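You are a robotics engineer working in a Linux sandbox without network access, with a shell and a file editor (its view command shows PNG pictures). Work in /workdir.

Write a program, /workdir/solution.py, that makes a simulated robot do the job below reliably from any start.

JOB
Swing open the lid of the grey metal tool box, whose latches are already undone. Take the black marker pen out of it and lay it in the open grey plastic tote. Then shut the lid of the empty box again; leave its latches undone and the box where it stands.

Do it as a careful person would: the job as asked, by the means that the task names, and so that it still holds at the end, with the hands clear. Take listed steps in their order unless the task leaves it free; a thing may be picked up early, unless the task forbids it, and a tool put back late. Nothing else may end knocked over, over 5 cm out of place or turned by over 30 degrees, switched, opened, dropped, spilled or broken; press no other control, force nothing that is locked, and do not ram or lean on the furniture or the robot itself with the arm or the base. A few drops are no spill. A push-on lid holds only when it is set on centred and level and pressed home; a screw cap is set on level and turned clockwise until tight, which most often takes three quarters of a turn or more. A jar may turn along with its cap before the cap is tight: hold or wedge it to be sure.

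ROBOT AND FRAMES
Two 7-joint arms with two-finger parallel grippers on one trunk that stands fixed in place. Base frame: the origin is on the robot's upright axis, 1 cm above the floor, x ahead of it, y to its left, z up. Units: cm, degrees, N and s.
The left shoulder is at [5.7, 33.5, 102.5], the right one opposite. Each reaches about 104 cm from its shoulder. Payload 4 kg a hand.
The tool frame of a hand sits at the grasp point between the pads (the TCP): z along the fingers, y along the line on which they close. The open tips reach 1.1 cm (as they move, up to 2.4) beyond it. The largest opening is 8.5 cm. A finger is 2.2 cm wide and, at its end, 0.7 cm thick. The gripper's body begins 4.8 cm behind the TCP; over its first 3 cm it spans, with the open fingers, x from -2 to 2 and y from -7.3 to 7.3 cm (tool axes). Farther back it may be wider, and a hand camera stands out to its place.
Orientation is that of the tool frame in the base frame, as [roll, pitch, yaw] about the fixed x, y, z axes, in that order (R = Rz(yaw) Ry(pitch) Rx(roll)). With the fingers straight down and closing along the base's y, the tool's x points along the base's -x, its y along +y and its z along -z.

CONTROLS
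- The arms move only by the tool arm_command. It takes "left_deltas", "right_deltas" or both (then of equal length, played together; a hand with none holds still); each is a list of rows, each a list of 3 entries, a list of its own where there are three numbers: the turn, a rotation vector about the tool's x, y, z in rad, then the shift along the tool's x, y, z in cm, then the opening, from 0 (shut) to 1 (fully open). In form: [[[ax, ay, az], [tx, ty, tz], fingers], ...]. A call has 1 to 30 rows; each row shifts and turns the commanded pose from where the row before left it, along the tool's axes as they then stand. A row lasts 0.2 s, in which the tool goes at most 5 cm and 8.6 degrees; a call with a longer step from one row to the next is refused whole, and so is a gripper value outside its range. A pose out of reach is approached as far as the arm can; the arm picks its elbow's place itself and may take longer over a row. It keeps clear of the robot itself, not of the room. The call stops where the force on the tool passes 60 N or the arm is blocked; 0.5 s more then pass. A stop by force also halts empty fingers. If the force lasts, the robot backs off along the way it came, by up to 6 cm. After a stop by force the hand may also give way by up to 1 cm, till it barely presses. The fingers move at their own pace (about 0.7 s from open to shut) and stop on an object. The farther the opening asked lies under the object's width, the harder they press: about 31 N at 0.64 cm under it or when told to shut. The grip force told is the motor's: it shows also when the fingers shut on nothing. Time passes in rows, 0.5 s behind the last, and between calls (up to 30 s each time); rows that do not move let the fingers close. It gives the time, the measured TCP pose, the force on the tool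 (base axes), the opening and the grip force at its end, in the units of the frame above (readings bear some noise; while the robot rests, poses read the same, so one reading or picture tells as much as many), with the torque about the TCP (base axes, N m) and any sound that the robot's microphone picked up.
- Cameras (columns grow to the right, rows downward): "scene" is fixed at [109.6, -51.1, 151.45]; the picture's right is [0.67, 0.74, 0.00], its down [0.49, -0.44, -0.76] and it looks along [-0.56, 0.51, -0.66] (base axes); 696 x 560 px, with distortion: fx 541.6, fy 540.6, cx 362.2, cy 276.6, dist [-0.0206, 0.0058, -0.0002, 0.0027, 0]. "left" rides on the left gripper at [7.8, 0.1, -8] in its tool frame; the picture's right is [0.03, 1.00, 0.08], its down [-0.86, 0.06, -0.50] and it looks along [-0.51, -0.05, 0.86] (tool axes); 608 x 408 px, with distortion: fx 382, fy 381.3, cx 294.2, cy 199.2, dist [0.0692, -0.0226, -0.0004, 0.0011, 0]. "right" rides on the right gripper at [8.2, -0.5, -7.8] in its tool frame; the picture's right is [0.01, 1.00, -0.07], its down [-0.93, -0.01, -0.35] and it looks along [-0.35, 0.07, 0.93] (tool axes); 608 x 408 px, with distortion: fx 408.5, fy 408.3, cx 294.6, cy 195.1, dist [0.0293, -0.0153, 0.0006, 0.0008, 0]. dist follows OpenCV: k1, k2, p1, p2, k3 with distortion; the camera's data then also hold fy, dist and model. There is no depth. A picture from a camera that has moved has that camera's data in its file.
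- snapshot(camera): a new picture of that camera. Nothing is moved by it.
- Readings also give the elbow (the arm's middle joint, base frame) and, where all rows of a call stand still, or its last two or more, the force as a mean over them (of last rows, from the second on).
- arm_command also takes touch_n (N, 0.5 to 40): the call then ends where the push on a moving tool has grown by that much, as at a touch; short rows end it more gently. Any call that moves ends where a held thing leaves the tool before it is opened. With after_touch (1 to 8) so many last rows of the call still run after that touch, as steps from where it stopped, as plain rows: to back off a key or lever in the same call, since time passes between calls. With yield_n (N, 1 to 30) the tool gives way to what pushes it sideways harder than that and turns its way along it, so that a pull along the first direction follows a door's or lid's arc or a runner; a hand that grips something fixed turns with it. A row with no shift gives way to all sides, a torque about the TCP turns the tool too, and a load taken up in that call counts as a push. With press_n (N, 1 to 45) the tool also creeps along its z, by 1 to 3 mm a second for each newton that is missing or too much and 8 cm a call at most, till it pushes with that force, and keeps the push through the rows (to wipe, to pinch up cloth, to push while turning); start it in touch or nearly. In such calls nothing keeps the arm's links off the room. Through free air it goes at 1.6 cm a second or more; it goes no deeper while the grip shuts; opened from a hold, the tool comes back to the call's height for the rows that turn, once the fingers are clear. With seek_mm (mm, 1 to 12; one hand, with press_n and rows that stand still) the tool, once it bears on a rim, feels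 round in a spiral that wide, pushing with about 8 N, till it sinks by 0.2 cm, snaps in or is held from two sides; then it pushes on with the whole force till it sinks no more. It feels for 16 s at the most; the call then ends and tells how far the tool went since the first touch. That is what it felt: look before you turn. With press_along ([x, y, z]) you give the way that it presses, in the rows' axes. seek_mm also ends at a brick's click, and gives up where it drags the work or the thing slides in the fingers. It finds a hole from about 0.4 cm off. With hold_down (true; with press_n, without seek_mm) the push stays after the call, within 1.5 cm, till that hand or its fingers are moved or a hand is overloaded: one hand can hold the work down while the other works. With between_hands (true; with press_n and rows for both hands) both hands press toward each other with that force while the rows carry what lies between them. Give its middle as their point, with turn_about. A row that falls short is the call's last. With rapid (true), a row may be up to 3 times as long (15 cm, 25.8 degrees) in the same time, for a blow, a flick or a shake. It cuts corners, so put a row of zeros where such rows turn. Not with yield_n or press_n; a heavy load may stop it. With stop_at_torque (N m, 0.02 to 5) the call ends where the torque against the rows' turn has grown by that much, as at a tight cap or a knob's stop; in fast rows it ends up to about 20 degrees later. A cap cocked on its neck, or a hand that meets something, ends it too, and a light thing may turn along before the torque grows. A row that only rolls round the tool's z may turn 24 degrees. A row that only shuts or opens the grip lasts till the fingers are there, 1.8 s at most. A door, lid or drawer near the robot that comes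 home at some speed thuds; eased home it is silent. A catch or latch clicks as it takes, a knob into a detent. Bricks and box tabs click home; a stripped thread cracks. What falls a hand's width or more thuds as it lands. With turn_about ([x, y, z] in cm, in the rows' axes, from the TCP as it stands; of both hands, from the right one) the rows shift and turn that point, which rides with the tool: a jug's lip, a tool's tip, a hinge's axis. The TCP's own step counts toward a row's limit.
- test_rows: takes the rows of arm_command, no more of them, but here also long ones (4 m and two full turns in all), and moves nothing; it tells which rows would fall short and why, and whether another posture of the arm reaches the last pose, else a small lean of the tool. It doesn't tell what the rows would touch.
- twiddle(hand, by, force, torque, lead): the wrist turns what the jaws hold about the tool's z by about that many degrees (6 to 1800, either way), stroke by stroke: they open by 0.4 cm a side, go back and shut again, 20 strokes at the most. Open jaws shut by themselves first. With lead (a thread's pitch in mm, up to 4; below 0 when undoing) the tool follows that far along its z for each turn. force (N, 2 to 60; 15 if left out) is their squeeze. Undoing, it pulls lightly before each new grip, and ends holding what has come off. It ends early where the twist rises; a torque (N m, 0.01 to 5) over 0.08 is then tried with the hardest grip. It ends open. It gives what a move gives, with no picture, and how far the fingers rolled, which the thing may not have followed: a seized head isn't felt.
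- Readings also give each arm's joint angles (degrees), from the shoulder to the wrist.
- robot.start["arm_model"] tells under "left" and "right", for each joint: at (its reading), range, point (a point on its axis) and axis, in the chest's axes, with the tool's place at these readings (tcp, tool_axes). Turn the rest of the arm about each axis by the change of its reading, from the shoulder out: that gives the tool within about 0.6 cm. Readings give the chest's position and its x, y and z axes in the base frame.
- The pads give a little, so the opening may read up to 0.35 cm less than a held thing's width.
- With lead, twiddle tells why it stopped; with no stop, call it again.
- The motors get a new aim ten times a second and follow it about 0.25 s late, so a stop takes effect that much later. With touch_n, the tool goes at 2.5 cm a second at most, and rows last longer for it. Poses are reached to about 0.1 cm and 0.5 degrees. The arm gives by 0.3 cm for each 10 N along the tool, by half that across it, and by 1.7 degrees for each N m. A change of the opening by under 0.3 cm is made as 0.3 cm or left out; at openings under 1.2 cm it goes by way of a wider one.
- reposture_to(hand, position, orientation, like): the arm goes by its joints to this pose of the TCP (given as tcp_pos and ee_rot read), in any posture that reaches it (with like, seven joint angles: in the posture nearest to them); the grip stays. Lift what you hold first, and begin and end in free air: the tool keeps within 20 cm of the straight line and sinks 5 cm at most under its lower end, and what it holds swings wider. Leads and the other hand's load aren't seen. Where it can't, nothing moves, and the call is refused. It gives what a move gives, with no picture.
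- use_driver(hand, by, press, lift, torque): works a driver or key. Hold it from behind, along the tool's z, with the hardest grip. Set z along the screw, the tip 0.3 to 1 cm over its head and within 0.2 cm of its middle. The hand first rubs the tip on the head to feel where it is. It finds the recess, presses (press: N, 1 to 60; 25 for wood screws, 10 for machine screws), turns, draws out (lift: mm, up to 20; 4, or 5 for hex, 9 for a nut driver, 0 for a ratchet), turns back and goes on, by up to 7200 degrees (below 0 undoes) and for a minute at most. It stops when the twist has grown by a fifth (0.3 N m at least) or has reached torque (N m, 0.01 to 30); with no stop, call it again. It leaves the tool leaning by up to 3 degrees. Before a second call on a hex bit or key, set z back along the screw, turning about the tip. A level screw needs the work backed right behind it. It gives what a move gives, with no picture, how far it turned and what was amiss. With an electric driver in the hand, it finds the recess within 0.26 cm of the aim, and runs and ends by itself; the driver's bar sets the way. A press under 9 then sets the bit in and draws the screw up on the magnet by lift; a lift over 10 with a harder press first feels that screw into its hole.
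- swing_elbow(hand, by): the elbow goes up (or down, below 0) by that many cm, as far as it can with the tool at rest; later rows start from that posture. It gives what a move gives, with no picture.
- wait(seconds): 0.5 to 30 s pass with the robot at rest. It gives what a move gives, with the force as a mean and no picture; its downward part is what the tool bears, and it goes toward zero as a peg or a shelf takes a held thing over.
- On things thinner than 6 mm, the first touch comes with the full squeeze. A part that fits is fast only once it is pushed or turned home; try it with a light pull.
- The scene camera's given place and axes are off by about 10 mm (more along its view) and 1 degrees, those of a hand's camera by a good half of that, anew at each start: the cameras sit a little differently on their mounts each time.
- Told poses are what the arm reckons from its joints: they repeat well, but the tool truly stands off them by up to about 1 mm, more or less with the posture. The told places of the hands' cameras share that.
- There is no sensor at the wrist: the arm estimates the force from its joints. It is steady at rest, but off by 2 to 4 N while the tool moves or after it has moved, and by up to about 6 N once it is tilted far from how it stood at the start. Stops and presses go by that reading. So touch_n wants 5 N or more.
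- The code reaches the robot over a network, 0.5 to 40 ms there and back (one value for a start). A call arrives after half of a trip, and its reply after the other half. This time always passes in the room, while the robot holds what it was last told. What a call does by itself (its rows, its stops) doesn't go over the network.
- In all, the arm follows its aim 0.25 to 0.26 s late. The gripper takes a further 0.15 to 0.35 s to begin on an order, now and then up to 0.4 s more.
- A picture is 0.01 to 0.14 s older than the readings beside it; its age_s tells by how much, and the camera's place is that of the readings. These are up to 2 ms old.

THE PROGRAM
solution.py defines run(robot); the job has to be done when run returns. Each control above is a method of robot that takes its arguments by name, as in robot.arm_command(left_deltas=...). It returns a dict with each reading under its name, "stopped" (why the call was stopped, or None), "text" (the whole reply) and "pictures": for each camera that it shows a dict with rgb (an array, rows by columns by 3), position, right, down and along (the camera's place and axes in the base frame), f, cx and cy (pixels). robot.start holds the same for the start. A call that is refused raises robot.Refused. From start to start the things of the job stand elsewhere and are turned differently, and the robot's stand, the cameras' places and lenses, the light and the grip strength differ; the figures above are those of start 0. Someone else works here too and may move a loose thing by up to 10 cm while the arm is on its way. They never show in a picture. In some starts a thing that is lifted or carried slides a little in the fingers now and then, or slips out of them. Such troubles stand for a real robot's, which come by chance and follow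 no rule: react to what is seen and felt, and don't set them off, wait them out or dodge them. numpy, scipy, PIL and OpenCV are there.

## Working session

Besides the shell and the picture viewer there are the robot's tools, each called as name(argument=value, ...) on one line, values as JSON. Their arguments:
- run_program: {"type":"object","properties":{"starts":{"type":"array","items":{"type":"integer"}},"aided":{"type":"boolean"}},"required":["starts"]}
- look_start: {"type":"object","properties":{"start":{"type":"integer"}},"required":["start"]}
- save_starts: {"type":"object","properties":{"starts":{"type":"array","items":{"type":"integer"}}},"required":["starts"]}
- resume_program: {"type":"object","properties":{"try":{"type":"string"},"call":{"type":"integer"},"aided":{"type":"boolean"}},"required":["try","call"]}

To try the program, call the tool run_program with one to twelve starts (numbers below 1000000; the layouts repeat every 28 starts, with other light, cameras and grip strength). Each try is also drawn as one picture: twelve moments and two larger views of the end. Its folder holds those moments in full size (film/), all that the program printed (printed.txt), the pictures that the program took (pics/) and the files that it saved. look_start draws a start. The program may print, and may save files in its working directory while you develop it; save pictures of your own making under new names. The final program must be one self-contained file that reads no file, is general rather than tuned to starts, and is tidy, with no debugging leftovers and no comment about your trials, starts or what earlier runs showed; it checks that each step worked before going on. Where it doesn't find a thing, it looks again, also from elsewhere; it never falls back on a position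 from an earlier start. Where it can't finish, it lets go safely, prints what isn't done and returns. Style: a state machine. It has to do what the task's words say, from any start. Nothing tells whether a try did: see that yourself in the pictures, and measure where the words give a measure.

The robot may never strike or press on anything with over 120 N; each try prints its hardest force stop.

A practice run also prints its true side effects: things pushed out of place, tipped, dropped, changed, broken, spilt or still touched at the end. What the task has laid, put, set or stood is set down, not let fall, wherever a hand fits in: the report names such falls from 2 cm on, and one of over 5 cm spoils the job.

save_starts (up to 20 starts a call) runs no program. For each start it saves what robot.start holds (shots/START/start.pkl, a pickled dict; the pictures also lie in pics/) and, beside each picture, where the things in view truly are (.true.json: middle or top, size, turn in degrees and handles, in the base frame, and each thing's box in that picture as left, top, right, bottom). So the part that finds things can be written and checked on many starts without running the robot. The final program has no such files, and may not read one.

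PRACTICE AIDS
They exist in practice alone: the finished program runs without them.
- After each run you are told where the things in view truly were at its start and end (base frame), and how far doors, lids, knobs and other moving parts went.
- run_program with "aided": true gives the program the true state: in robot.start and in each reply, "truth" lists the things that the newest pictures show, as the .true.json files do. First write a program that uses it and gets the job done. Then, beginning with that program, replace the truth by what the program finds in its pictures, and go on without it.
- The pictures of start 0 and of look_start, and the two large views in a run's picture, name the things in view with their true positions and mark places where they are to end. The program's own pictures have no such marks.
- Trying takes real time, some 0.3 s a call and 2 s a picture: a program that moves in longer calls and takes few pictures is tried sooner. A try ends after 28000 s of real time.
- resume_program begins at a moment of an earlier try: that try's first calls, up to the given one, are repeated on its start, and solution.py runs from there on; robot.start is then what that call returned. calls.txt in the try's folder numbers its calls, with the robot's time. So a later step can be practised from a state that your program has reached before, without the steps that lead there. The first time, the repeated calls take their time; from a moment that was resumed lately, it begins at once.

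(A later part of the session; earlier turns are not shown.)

run_program(starts=[100,101,102,103,104,105,106,107,108,109,110,111])

```text
start 100: the program ran to its end; ended at 171 s after 109 calls; force stops 0; side effects: none; picture: runs/023_start100/film.png
truly, at the start (base frame, cm): tool box lid middle [58.2, 22.3, 89.6], turned to -0.0 degrees (shut 0.0, open 105.0); grey tote middle [61.5, -22.5, 81.4], turned -87.0 degrees; left tool box latch middle [48.8, 30.6, 84.0], turned to 80.0 degrees (shut 0.0, open 80.0); right tool box latch middle [48.6, 9.8, 84.0], turned to 80.0 degrees (shut 0.0, open 80.0); tool box middle [58.4, 22.3, 81.0], turned 180.0 degrees
truly, at the end (base frame, cm): tool box lid middle [58.8, 22.6, 89.6], turned to -0.0 degrees (shut 0.0, open 105.0); marker pen middle [61.5, -18.6, 76.5], turned -58.0 degrees; grey tote middle [61.5, -22.5, 81.4], turned -87.0 degrees; left tool box latch middle [49.4, 30.9, 84.0], turned to 80.0 degrees (shut 0.0, open 80.0); right tool box latch middle [49.1, 10.2, 84.0], turned to 80.0 degrees (shut 0.0, open 80.0); tool box middle [59.0, 22.6, 81.0], turned 179.0 degrees; bench scale tare button middle [76.4, 21.4, 77.0], slid to -0.0 (shut 0.0, open 0.2)
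truly, parts that move: tool box lid turns from 0 (shut) to 105 (open) degrees: -0 at the start, -0 to 105 on the way, -0 at the end; left tool box latch turns from 0 (shut) to 80 (open) degrees: 80 at the start, 80 to 80 on the way, 80 at the end; right tool box latch turns from 0 (shut) to 80 (open) degrees: 80 at the start, 80 to 80 on the way, 80 at the end; bench scale tare button slides from 0 (shut) to 2 (open) mm: -0 at the start, -0 to -0 on the way, -0 at the end; motor switch turns from 8 (shut) to -8 (open) degrees: 8 at the start, 8 to 8 on the way, 8 at the end; lamp switch turns from 8 (shut) to -8 (open) degrees: -8 at the start, -8 to -8 on the way, -8 at the end
Done: the pen is in the tote, the lid is shut.

start 101: the program ran to its end; ended at 276 s after 161 calls; force stops 0; side effects: none; picture: runs/023_start101/film.png
truly, at the start (base frame, cm): tool box lid middle [63.8, 19.4, 92.0], turned to -0.0 degrees (shut 0.0, open 105.0); grey tote middle [63.9, -23.3, 82.8], turned -91.0 degrees; left tool box latch middle [54.3, 28.3, 86.2], turned to 80.0 degrees (shut 0.0, open 80.0); right tool box latch middle [53.6, 6.7, 86.2], turned to 80.0 degrees (shut 0.0, open 80.0); tool box middle [64.1, 19.4, 83.0], turned 178.0 degrees
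truly, at the end (base frame, cm): tool box lid middle [63.8, 19.5, 92.0], turned to -0.0 degrees (shut 0.0, open 105.0); marker pen middle [62.3, -23.4, 78.2], turned -76.0 degrees; grey tote middle [63.9, -23.3, 82.8], turned -91.0 degrees; left tool box latch middle [54.3, 28.4, 86.2], turned to 80.0 degrees (shut 0.0, open 80.0); right tool box latch middle [53.5, 6.9, 86.2], turned to 80.0 degrees (shut 0.0, open 80.0); tool box middle [64.1, 19.5, 83.0], turned 178.0 degrees
truly, parts that move: tool box lid turns from 0 (shut) to 105 (open) degrees: -0 at the start, -0 to 105 on the way, -0 at the end; left tool box latch turns from 0 (shut) to 80 (open) degrees: 80 at the start, 80 to 80 on the way, 80 at the end; right tool box latch turns from 0 (shut) to 80 (open) degrees: 80 at the start, 80 to 80 on the way, 80 at the end; bench scale tare button slides from 0 (shut) to 2 (open) mm: -0 at the start, -0 to -0 on the way, -0 at the end; motor switch turns from 8 (shut) to -8 (open) degrees: 8 at the start, 8 to 8 on the way, 8 at the end; lamp switch turns from 8 (shut) to -8 (open) degrees: -8 at the start, -8 to -8 on the way, -8 at the end
The pen has slipped out of the fingers.
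Done: the pen is in the tote, the lid is shut.

start 102: the program ran to its end; ended at 178 s after 109 calls; force stops 0; side effects: none; picture: runs/023_start102/film.png
truly, at the start (base frame, cm): tool box lid middle [63.1, 23.3, 90.0], turned to -0.0 degrees (shut 0.0, open 105.0); grey tote middle [66.7, -18.3, 81.6], turned -86.0 degrees; right tool box latch middle [54.5, 10.4, 84.5], turned to 80.0 degrees (shut 0.0, open 80.0); left tool box latch middle [53.4, 30.8, 84.5], turned to 80.0 degrees (shut 0.0, open 80.0); tool box middle [63.3, 23.3, 81.5], turned -177.0 degrees
truly, at the end (base frame, cm): tool box lid middle [63.0, 23.4, 90.0], turned to -0.0 degrees (shut 0.0, open 105.0); marker pen middle [66.4, -16.4, 77.1], turned -56.0 degrees; grey tote middle [66.7, -18.3, 81.6], turned -86.0 degrees; left tool box latch middle [53.3, 30.9, 84.5], turned to 80.0 degrees (shut 0.0, open 80.0); right tool box latch middle [54.5, 10.6, 84.5], turned to 80.0 degrees (shut 0.0, open 80.0); tool box middle [63.3, 23.4, 81.5], turned -177.0 degrees; bench scale tare button middle [81.5, 25.3, 77.7], slid to -0.0 (shut 0.0, open 0.2)
truly, parts that move: tool box lid turns from 0 (shut) to 105 (open) degrees: -0 at the start, -0 to 105 on the way, -0 at the end; right tool box latch turns from 0 (shut) to 80 (open) degrees: 80 at the start, 80 to 80 on the way, 80 at the end; left tool box latch turns from 0 (shut) to 80 (open) degrees: 80 at the start, 80 to 80 on the way, 80 at the end; bench scale tare button slides from 0 (shut) to 2 (open) mm: -0 at the start, -0 to -0 on the way, -0 at the end; motor switch turns from 8 (shut) to -8 (open) degrees: 8 at the start, 8 to 8 on the way, 8 at the end; lamp switch turns from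 8 (shut) to -8 (open) degrees: -8 at the start, -8 to -8 on the way, -8 at the end; reset key slides from 0 (shut) to 3 (open) mm: -0 at the start, -0 to -0 on the way, -0 at the end
Done: the pen is in the tote, the lid is shut.

start 103: the program ran to its end; ended at 176 s after 109 calls; force stops 0; side effects: none; picture: runs/023_start103/film.png
truly, at the start (base frame, cm): tool box lid middle [63.5, 23.3, 91.4], turned to -0.0 degrees (shut 0.0, open 105.0); grey tote middle [65.1, -18.5, 82.3], turned -89.0 degrees; right tool box latch middle [53.6, 10.2, 85.6], turned to 80.0 degrees (shut 0.0, open 80.0); left tool box latch middle [53.6, 31.8, 85.6], turned to 80.0 degrees (shut 0.0, open 80.0)
truly, at the end (base frame, cm): tool box lid middle [63.4, 23.4, 91.4], turned to -0.0 degrees (shut 0.0, open 105.0); marker pen middle [65.1, -18.5, 77.6], turned -75.0 degrees; grey tote middle [65.1, -18.5, 82.3], turned -89.0 degrees; left tool box latch middle [53.6, 32.0, 85.6], turned to 80.0 degrees (shut 0.0, open 80.0); right tool box latch middle [53.5, 10.3, 85.6], turned to 80.0 degrees (shut 0.0, open 80.0); tool box middle [63.7, 23.4, 82.4], turned 180.0 degrees; bench scale tare button middle [79.4, 28.8, 78.2], slid to -0.0 (shut 0.0, open 0.2)
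truly, parts that move: tool box lid turns from 0 (shut) to 105 (open) degrees: -0 at the start, -0 to 105 on the way, -0 at the end; right tool box latch turns from 0 (shut) to 80 (open) degrees: 80 at the start, 80 to 80 on the way, 80 at the end; left tool box latch turns from 0 (shut) to 80 (open) degrees: 80 at the start, 80 to 80 on the way, 80 at the end; bench scale tare button slides from 0 (shut) to 2 (open) mm: -0 at the start, -0 to -0 on the way, -0 at the end; motor switch turns from 8 (shut) to -8 (open) degrees: 8 at the start, 8 to 8 on the way, 8 at the end; lamp switch turns from 8 (shut) to -8 (open) degrees: -8 at the start, -8 to -8 on the way, -8 at the end; reset key slides from 0 (shut) to 3 (open) mm: -0 at the start, -0 to -0 on the way, -0 at the end
Done: the pen is in the tote, the lid is shut.

start 104: the program ran to its end; ended at 177 s after 109 calls; force stops 0; side effects: none; picture: runs/023_start104/film.png
truly, at the start (base frame, cm): tool box lid middle [60.0, 24.1, 91.3], turned to -0.0 degrees (shut 0.0, open 105.0); grey tote middle [66.3, -17.7, 81.7], turned -85.0 degrees; right tool box latch middle [51.6, 9.7, 85.4], turned to 80.0 degrees (shut 0.0, open 80.0); left tool box latch middle [49.1, 31.6, 85.4], turned to 80.0 degrees (shut 0.0, open 80.0)
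truly, at the end (base frame, cm): tool box lid middle [59.9, 24.1, 91.3], turned to -0.0 degrees (shut 0.0, open 105.0); marker pen middle [66.1, -16.0, 77.2], turned -69.0 degrees; grey tote middle [66.3, -17.7, 81.7], turned -85.0 degrees; left tool box latch middle [48.9, 31.6, 85.4], turned to 80.0 degrees (shut 0.0, open 80.0); right tool box latch middle [51.5, 9.7, 85.4], turned to 80.0 degrees (shut 0.0, open 80.0); tool box middle [60.1, 24.1, 82.1], turned -173.0 degrees
truly, parts that move: tool box lid turns from 0 (shut) to 105 (open) degrees: -0 at the start, -0 to 105 on the way, -0 at the end; right tool box latch turns from 0 (shut) to 80 (open) degrees: 80 at the start, 80 to 80 on the way, 80 at the end; left tool box latch turns from 0 (shut) to 80 (open) degrees: 80 at the start, 80 to 80 on the way, 80 at the end; bench scale tare button slides from 0 (shut) to 2 (open) mm: -0 at the start, -0 to -0 on the way, -0 at the end; motor switch turns from 8 (shut) to -8 (open) degrees: 8 at the start, 8 to 8 on the way, 8 at the end; lamp switch turns from 8 (shut) to -8 (open) degrees: -8 at the start, -8 to -8 on the way, -8 at the end; reset key slides from 0 (shut) to 3 (open) mm: -0 at the start, -0 to -0 on the way, -0 at the end
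Done: the pen is in the tote, the lid is shut.

start 105: the program ran to its end; ended at 175 s after 109 calls; force stops 0; side effects: none; picture: runs/023_start105/film.png
truly, at the start (base frame, cm): tool box lid middle [58.4, 19.4, 90.5], turned to -0.0 degrees (shut 0.0, open 105.0); grey tote middle [58.1, -22.1, 81.1], turned -93.0 degrees; right tool box latch middle [48.5, 5.8, 84.5], turned to 80.0 degrees (shut 0.0, open 80.0); left tool box latch middle [48.1, 27.9, 84.5], turned to 80.0 degrees (shut 0.0, open 80.0)
truly, at the end (base frame, cm): tool box lid middle [58.6, 19.5, 90.5], turned to -0.0 degrees (shut 0.0, open 105.0); marker pen middle [58.2, -20.2, 76.4], turned -78.0 degrees; grey tote middle [58.1, -22.1, 81.1], turned -93.0 degrees; left tool box latch middle [48.3, 28.0, 84.5], turned to 80.0 degrees (shut 0.0, open 80.0); right tool box latch middle [48.8, 5.9, 84.5], turned to 80.0 degrees (shut 0.0, open 80.0); tool box middle [58.8, 19.5, 81.3], turned -179.0 degrees
truly, parts that move: tool box lid turns from 0 (shut) to 105 (open) degrees: -0 at the start, -0 to 105 on the way, -0 at the end; right tool box latch turns from 0 (shut) to 80 (open) degrees: 80 at the start, 80 to 80 on the way, 80 at the end; left tool box latch turns from 0 (shut) to 80 (open) degrees: 80 at the start, 80 to 80 on the way, 80 at the end; bench scale tare button slides from 0 (shut) to 2 (open) mm: -0 at the start, -0 to -0 on the way, -0 at the end; motor switch turns from 8 (shut) to -8 (open) degrees: 8 at the start, 8 to 8 on the way, 8 at the end; lamp switch turns from 8 (shut) to -8 (open) degrees: -8 at the start, -8 to -8 on the way, -8 at the end; reset key slides from 0 (shut) to 3 (open) mm: -0 at the start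, -0 to -0 on the way, -0 at the end
Done: the pen is in the tote, the lid is shut.

start 106: the program ran to its end; ended at 185 s after 113 calls; force stops 0; side effects: none; picture: runs/023_start106/film.png
truly, at the start (base frame, cm): tool box lid middle [60.4, 26.6, 90.8], turned to -0.0 degrees (shut 0.0, open 105.0); grey tote middle [64.7, -18.1, 81.6], turned -87.0 degrees; left tool box latch middle [49.4, 34.0, 84.8], turned to 80.0 degrees (shut 0.0, open 80.0); right tool box latch middle [52.0, 12.1, 84.8], turned to 80.0 degrees (shut 0.0, open 80.0); tool box middle [60.6, 26.6, 81.5], turned -173.0 degrees
truly, at the end (base frame, cm): tool box lid middle [60.6, 26.6, 90.8], turned to -0.0 degrees (shut 0.0, open 105.0); marker pen middle [62.5, -12.2, 76.8], turned -72.0 degrees; grey tote middle [64.7, -18.1, 81.6], turned -87.0 degrees; left tool box latch middle [49.6, 34.1, 84.8], turned to 80.0 degrees (shut 0.0, open 80.0); right tool box latch middle [52.2, 12.2, 84.8], turned to 80.0 degrees (shut 0.0, open 80.0); tool box middle [60.9, 26.7, 81.5], turned -173.0 degrees
truly, parts that move: tool box lid turns from 0 (shut) to 105 (open) degrees: -0 at the start, -0 to 105 on the way, -0 at the end; left tool box latch turns from 0 (shut) to 80 (open) degrees: 80 at the start, 80 to 80 on the way, 80 at the end; right tool box latch turns from 0 (shut) to 80 (open) degrees: 80 at the start, 80 to 80 on the way, 80 at the end; bench scale tare button slides from 0 (shut) to 2 (open) mm: -0 at the start, -0 to -0 on the way, -0 at the end; motor switch turns from 8 (shut) to -8 (open) degrees: 8 at the start, 8 to 8 on the way, 8 at the end; lamp switch turns from 8 (shut) to -8 (open) degrees: -8 at the start, -8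 to -8 on the way, -8 at the end; reset key slides from 0 (shut) to 3 (open) mm: -0 at the start, -0 to -0 on the way, -0 at the end
Done: the pen is in the tote, the lid is shut.

start 107: the program ran to its end; ended at 209 s after 113 calls; force stops 0; side effects: none; picture: runs/023_start107/film.png
truly, at the start (base frame, cm): tool box lid middle [61.8, 27.3, 91.5], turned to -0.0 degrees (shut 0.0, open 105.0); grey tote middle [64.3, -17.1, 81.2], turned -89.0 degrees; right tool box latch middle [51.9, 13.1, 85.3], turned to 80.0 degrees (shut 0.0, open 80.0); left tool box latch middle [51.0, 36.0, 85.3], turned to 80.0 degrees (shut 0.0, open 80.0)
truly, at the end (base frame, cm): tool box lid middle [61.8, 27.4, 91.5], turned to -0.0 degrees (shut 0.0, open 105.0); marker pen middle [62.9, -13.3, 76.8], turned -44.0 degrees; grey tote middle [64.3, -17.1, 81.2], turned -89.0 degrees; left tool box latch middle [51.0, 36.0, 85.3], turned to 80.0 degrees (shut 0.0, open 80.0); right tool box latch middle [51.9, 13.1, 85.3], turned to 80.0 degrees (shut 0.0, open 80.0); tool box middle [62.1, 27.4, 81.9], turned -178.0 degrees
truly, parts that move: tool box lid turns from 0 (shut) to 105 (open) degrees: -0 at the start, -0 to 105 on the way, -0 at the end; right tool box latch turns from 0 (shut) to 80 (open) degrees: 80 at the start, 80 to 80 on the way, 80 at the end; left tool box latch turns from 0 (shut) to 80 (open) degrees: 80 at the start, 80 to 80 on the way, 80 at the end; bench scale tare button slides from 0 (shut) to 2 (open) mm: -0 at the start, -0 to -0 on the way, -0 at the end; motor switch turns from 8 (shut) to -8 (open) degrees: 8 at the start, 8 to 8 on the way, 8 at the end; lamp switch turns from 8 (shut) to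 -8 (open) degrees: -8 at the start, -8 to -8 on the way, -8 at the end; reset key slides from 0 (shut) to 3 (open) mm: -0 at the start, -0 to -0 on the way, -0 at the end
Done: the pen is in the tote, the lid is shut.

start 108: the program ran to its end; ended at 189 s after 109 calls; force stops 0; side effects: none; picture: runs/023_start108/film.png
truly, at the start (base frame, cm): tool box lid middle [62.3, 24.9, 92.3], turned to -0.0 degrees (shut 0.0, open 105.0); grey tote middle [67.6, -18.8, 81.5], turned -84.0 degrees; left tool box latch middle [50.6, 33.2, 85.9], turned to 80.0 degrees (shut 0.0, open 80.0); right tool box latch middle [52.9, 9.5, 85.9], turned to 80.0 degrees (shut 0.0, open 80.0)
truly, at the end (base frame, cm): tool box lid middle [62.5, 24.9, 92.3], turned to -0.0 degrees (shut 0.0, open 105.0); marker pen middle [65.9, -13.4, 77.0], turned -24.0 degrees; grey tote middle [67.6, -18.8, 81.5], turned -84.0 degrees; left tool box latch middle [50.8, 33.2, 85.9], turned to 80.0 degrees (shut 0.0, open 80.0); right tool box latch middle [53.1, 9.5, 85.9], turned to 80.0 degrees (shut 0.0, open 80.0); tool box middle [62.8, 24.9, 82.3], turned -174.0 degrees
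truly, parts that move: tool box lid turns from 0 (shut) to 105 (open) degrees: -0 at the start, -0 to 105 on the way, -0 at the end; left tool box latch turns from 0 (shut) to 80 (open) degrees: 80 at the start, 80 to 80 on the way, 80 at the end; right tool box latch turns from 0 (shut) to 80 (open) degrees: 80 at the start, 80 to 80 on the way, 80 at the end; bench scale tare button slides from 0 (shut) to 2 (open) mm: -0 at the start, -0 to -0 on the way, -0 at the end; motor switch turns from 8 (shut) to -8 (open) degrees: 8 at the start, 8 to 8 on the way, 8 at the end; lamp switch turns from 8 (shut) to -8 (open) degrees: -8 at the start, -8 to -8 on the way, -8 at the end; reset key slides from 0 (shut) to 3 (open) mm: -0 at the start, -0 to -0 on the way, -0 at the end
Done: the pen is in the tote, the lid is shut.

start 109: the program ran to its end; ended at 215 s after 145 calls; force stops 0; side effects: none; picture: runs/023_start109/film.png
truly, at the start (base frame, cm): tool box lid middle [60.9, 22.9, 91.6], turned to -0.0 degrees (shut 0.0, open 105.0); grey tote middle [59.4, -22.0, 81.8], turned -93.0 degrees; left tool box latch middle [50.8, 32.3, 85.4], turned to 80.0 degrees (shut 0.0, open 80.0); right tool box latch middle [49.9, 9.5, 85.4], turned to 80.0 degrees (shut 0.0, open 80.0); tool box middle [61.1, 22.9, 82.0], turned 178.0 degrees
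truly, at the end (base frame, cm): tool box lid middle [61.1, 22.9, 91.6], turned to -0.0 degrees (shut 0.0, open 105.0); marker pen middle [58.4, -17.8, 77.1], turned -62.0 degrees; grey tote middle [59.4, -22.0, 81.8], turned -93.0 degrees; left tool box latch middle [51.0, 32.3, 85.4], turned to 80.0 degrees (shut 0.0, open 80.0); right tool box latch middle [50.1, 9.5, 85.4], turned to 80.0 degrees (shut 0.0, open 80.0); tool box middle [61.3, 22.9, 82.0], turned 178.0 degrees
truly, parts that move: tool box lid turns from 0 (shut) to 105 (open) degrees: -0 at the start, -0 to 105 on the way, -0 at the end; left tool box latch turns from 0 (shut) to 80 (open) degrees: 80 at the start, 80 to 80 on the way, 80 at the end; right tool box latch turns from 0 (shut) to 80 (open) degrees: 80 at the start, 80 to 80 on the way, 80 at the end; bench scale tare button slides from 0 (shut) to 2 (open) mm: -0 at the start, -0 to -0 on the way, -0 at the end; motor switch turns from 8 (shut) to -8 (open) degrees: 8 at the start, 8 to 8 on the way, 8 at the end; lamp switch turns from 8 (shut) to -8 (open) degrees: -8 at the start, -8 to -8 on the way, -8 at the end; reset key slides from 0 (shut) to 3 (open) mm: -0 at the start, -0 to -0 on the way, -0 at the end
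Done: the pen is in the tote, the lid is shut.

start 110: the program ran to its end; ended at 214 s after 134 calls; force stops 0; side effects: none; picture: runs/023_start110/film.png
truly, at the start (base frame, cm): tool box lid middle [60.3, 24.7, 89.9], turned to -0.0 degrees (shut 0.0, open 105.0); grey tote middle [66.7, -18.0, 80.9], turned -85.0 degrees; right tool box latch middle [51.6, 11.1, 84.2], turned to 80.0 degrees (shut 0.0, open 80.0); left tool box latch middle [50.0, 32.4, 84.2], turned to 80.0 degrees (shut 0.0, open 80.0); adjustable spanner middle [76.5, -22.2, 85.1], turned -134.0 degrees; tool box middle [60.5, 24.8, 81.0], turned -175.0 degrees
truly, at the end (base frame, cm): tool box lid middle [60.3, 24.7, 89.9], turned to -0.0 degrees (shut 0.0, open 105.0); marker pen middle [66.2, -16.1, 76.4], turned -69.0 degrees; grey tote middle [66.7, -18.0, 80.9], turned -85.0 degrees; left tool box latch middle [49.9, 32.3, 84.2], turned to 80.0 degrees (shut 0.0, open 80.0); right tool box latch middle [51.7, 11.0, 84.2], turned to 80.0 degrees (shut 0.0, open 80.0); tool box middle [60.5, 24.7, 81.0], turned -175.0 degrees
truly, parts that move: tool box lid turns from 0 (shut) to 105 (open) degrees: -0 at the start, -0 to 105 on the way, -0 at the end; right tool box latch turns from 0 (shut) to 80 (open) degrees: 80 at the start, 80 to 80 on the way, 80 at the end; left tool box latch turns from 0 (shut) to 80 (open) degrees: 80 at the start, 80 to 80 on the way, 80 at the end; bench scale tare button slides from 0 (shut) to 2 (open) mm: -0 at the start, -0 to -0 on the way, -0 at the end; motor switch turns from 8 (shut) to -8 (open) degrees: 8 at the start, 8 to 8 on the way, 8 at the end; lamp switch turns from 8 (shut) to -8 (open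) degrees: -8 at the start, -8 to -8 on the way, -8 at the end; reset key slides from 0 (shut) to 3 (open) mm: -0 at the start, -0 to -0 on the way, -0 at the end
The pen has slipped out of the fingers.
Done: the pen is in the tote, the lid is shut.

start 111: the program ran to its end; ended at 282 s after 149 calls; force stops 0; side effects: none; picture: runs/023_start111/film.png
truly, at the start (base frame, cm): tool box lid middle [59.5, 25.9, 91.5], turned to -0.0 degrees (shut 0.0, open 105.0); grey tote middle [59.4, -19.9, 83.2], turned -92.0 degrees; left tool box latch middle [50.9, 35.0, 85.9], turned to 80.0 degrees (shut 0.0, open 80.0); tool box middle [59.7, 25.9, 82.8], turned 174.0 degrees; right tool box latch middle [48.8, 14.3, 85.9], turned to 80.0 degrees (shut 0.0, open 80.0)
truly, at the end (base frame, cm): tool box lid middle [59.5, 26.0, 91.5], turned to -0.0 degrees (shut 0.0, open 105.0); marker pen middle [58.0, -15.7, 78.3], turned -77.0 degrees; grey tote middle [59.4, -19.9, 83.2], turned -92.0 degrees; left tool box latch middle [50.9, 35.1, 85.9], turned to 80.0 degrees (shut 0.0, open 80.0); tool box middle [59.8, 25.9, 82.8], turned 174.0 degrees; bench scale tare button middle [78.7, 27.6, 78.9], slid to -0.0 (shut 0.0, open 0.2)
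truly, parts that move: tool box lid turns from 0 (shut) to 105 (open) degrees: -0 at the start, -0 to 105 on the way, -0 at the end; left tool box latch turns from 0 (shut) to 80 (open) degrees: 80 at the start, 80 to 80 on the way, 80 at the end; right tool box latch turns from 0 (shut) to 80 (open) degrees: 80 at the start, 80 to 80 on the way, 80 at the end; bench scale tare button slides from 0 (shut) to 2 (open) mm: -0 at the start, -0 to -0 on the way, -0 at the end; motor switch turns from 8 (shut) to -8 (open) degrees: 8 at the start, 8 to 8 on the way, 8 at the end; lamp switch turns from 8 (shut) to -8 (open) degrees: -8 at the start, -8 to -8 on the way, -8 at the end; reset key slides from 0 (shut) to 3 (open) mm: -0 at the start, -0 to -0 on the way, -0 at the end
Done: the pen is in the tote, the lid is shut.
```

```bash
cd /workdir && cmp solution.py dev/solution_candidate1.py && wc -l solution.py && ls runs | tail -15 && for s in 101 109 110 111; do echo == $s; cat runs/023_start$s/printed.txt; done
```

```text
1442 solution.py
021_start51
022_start50
022_start51
023_start100
023_start101
023_start102
023_start103
023_start104
023_start105
023_start106
023_start107
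023_start108
023_start109
023_start110
023_start111
== 101
The pen has slipped out of the fingers.
Done: the pen is in the tote, the lid is shut.
== 109
Done: the pen is in the tote, the lid is shut.
== 110
The pen has slipped out of the fingers.
Done: the pen is in the tote, the lid is shut.
== 111
Done: the pen is in the tote, the lid is shut.
```

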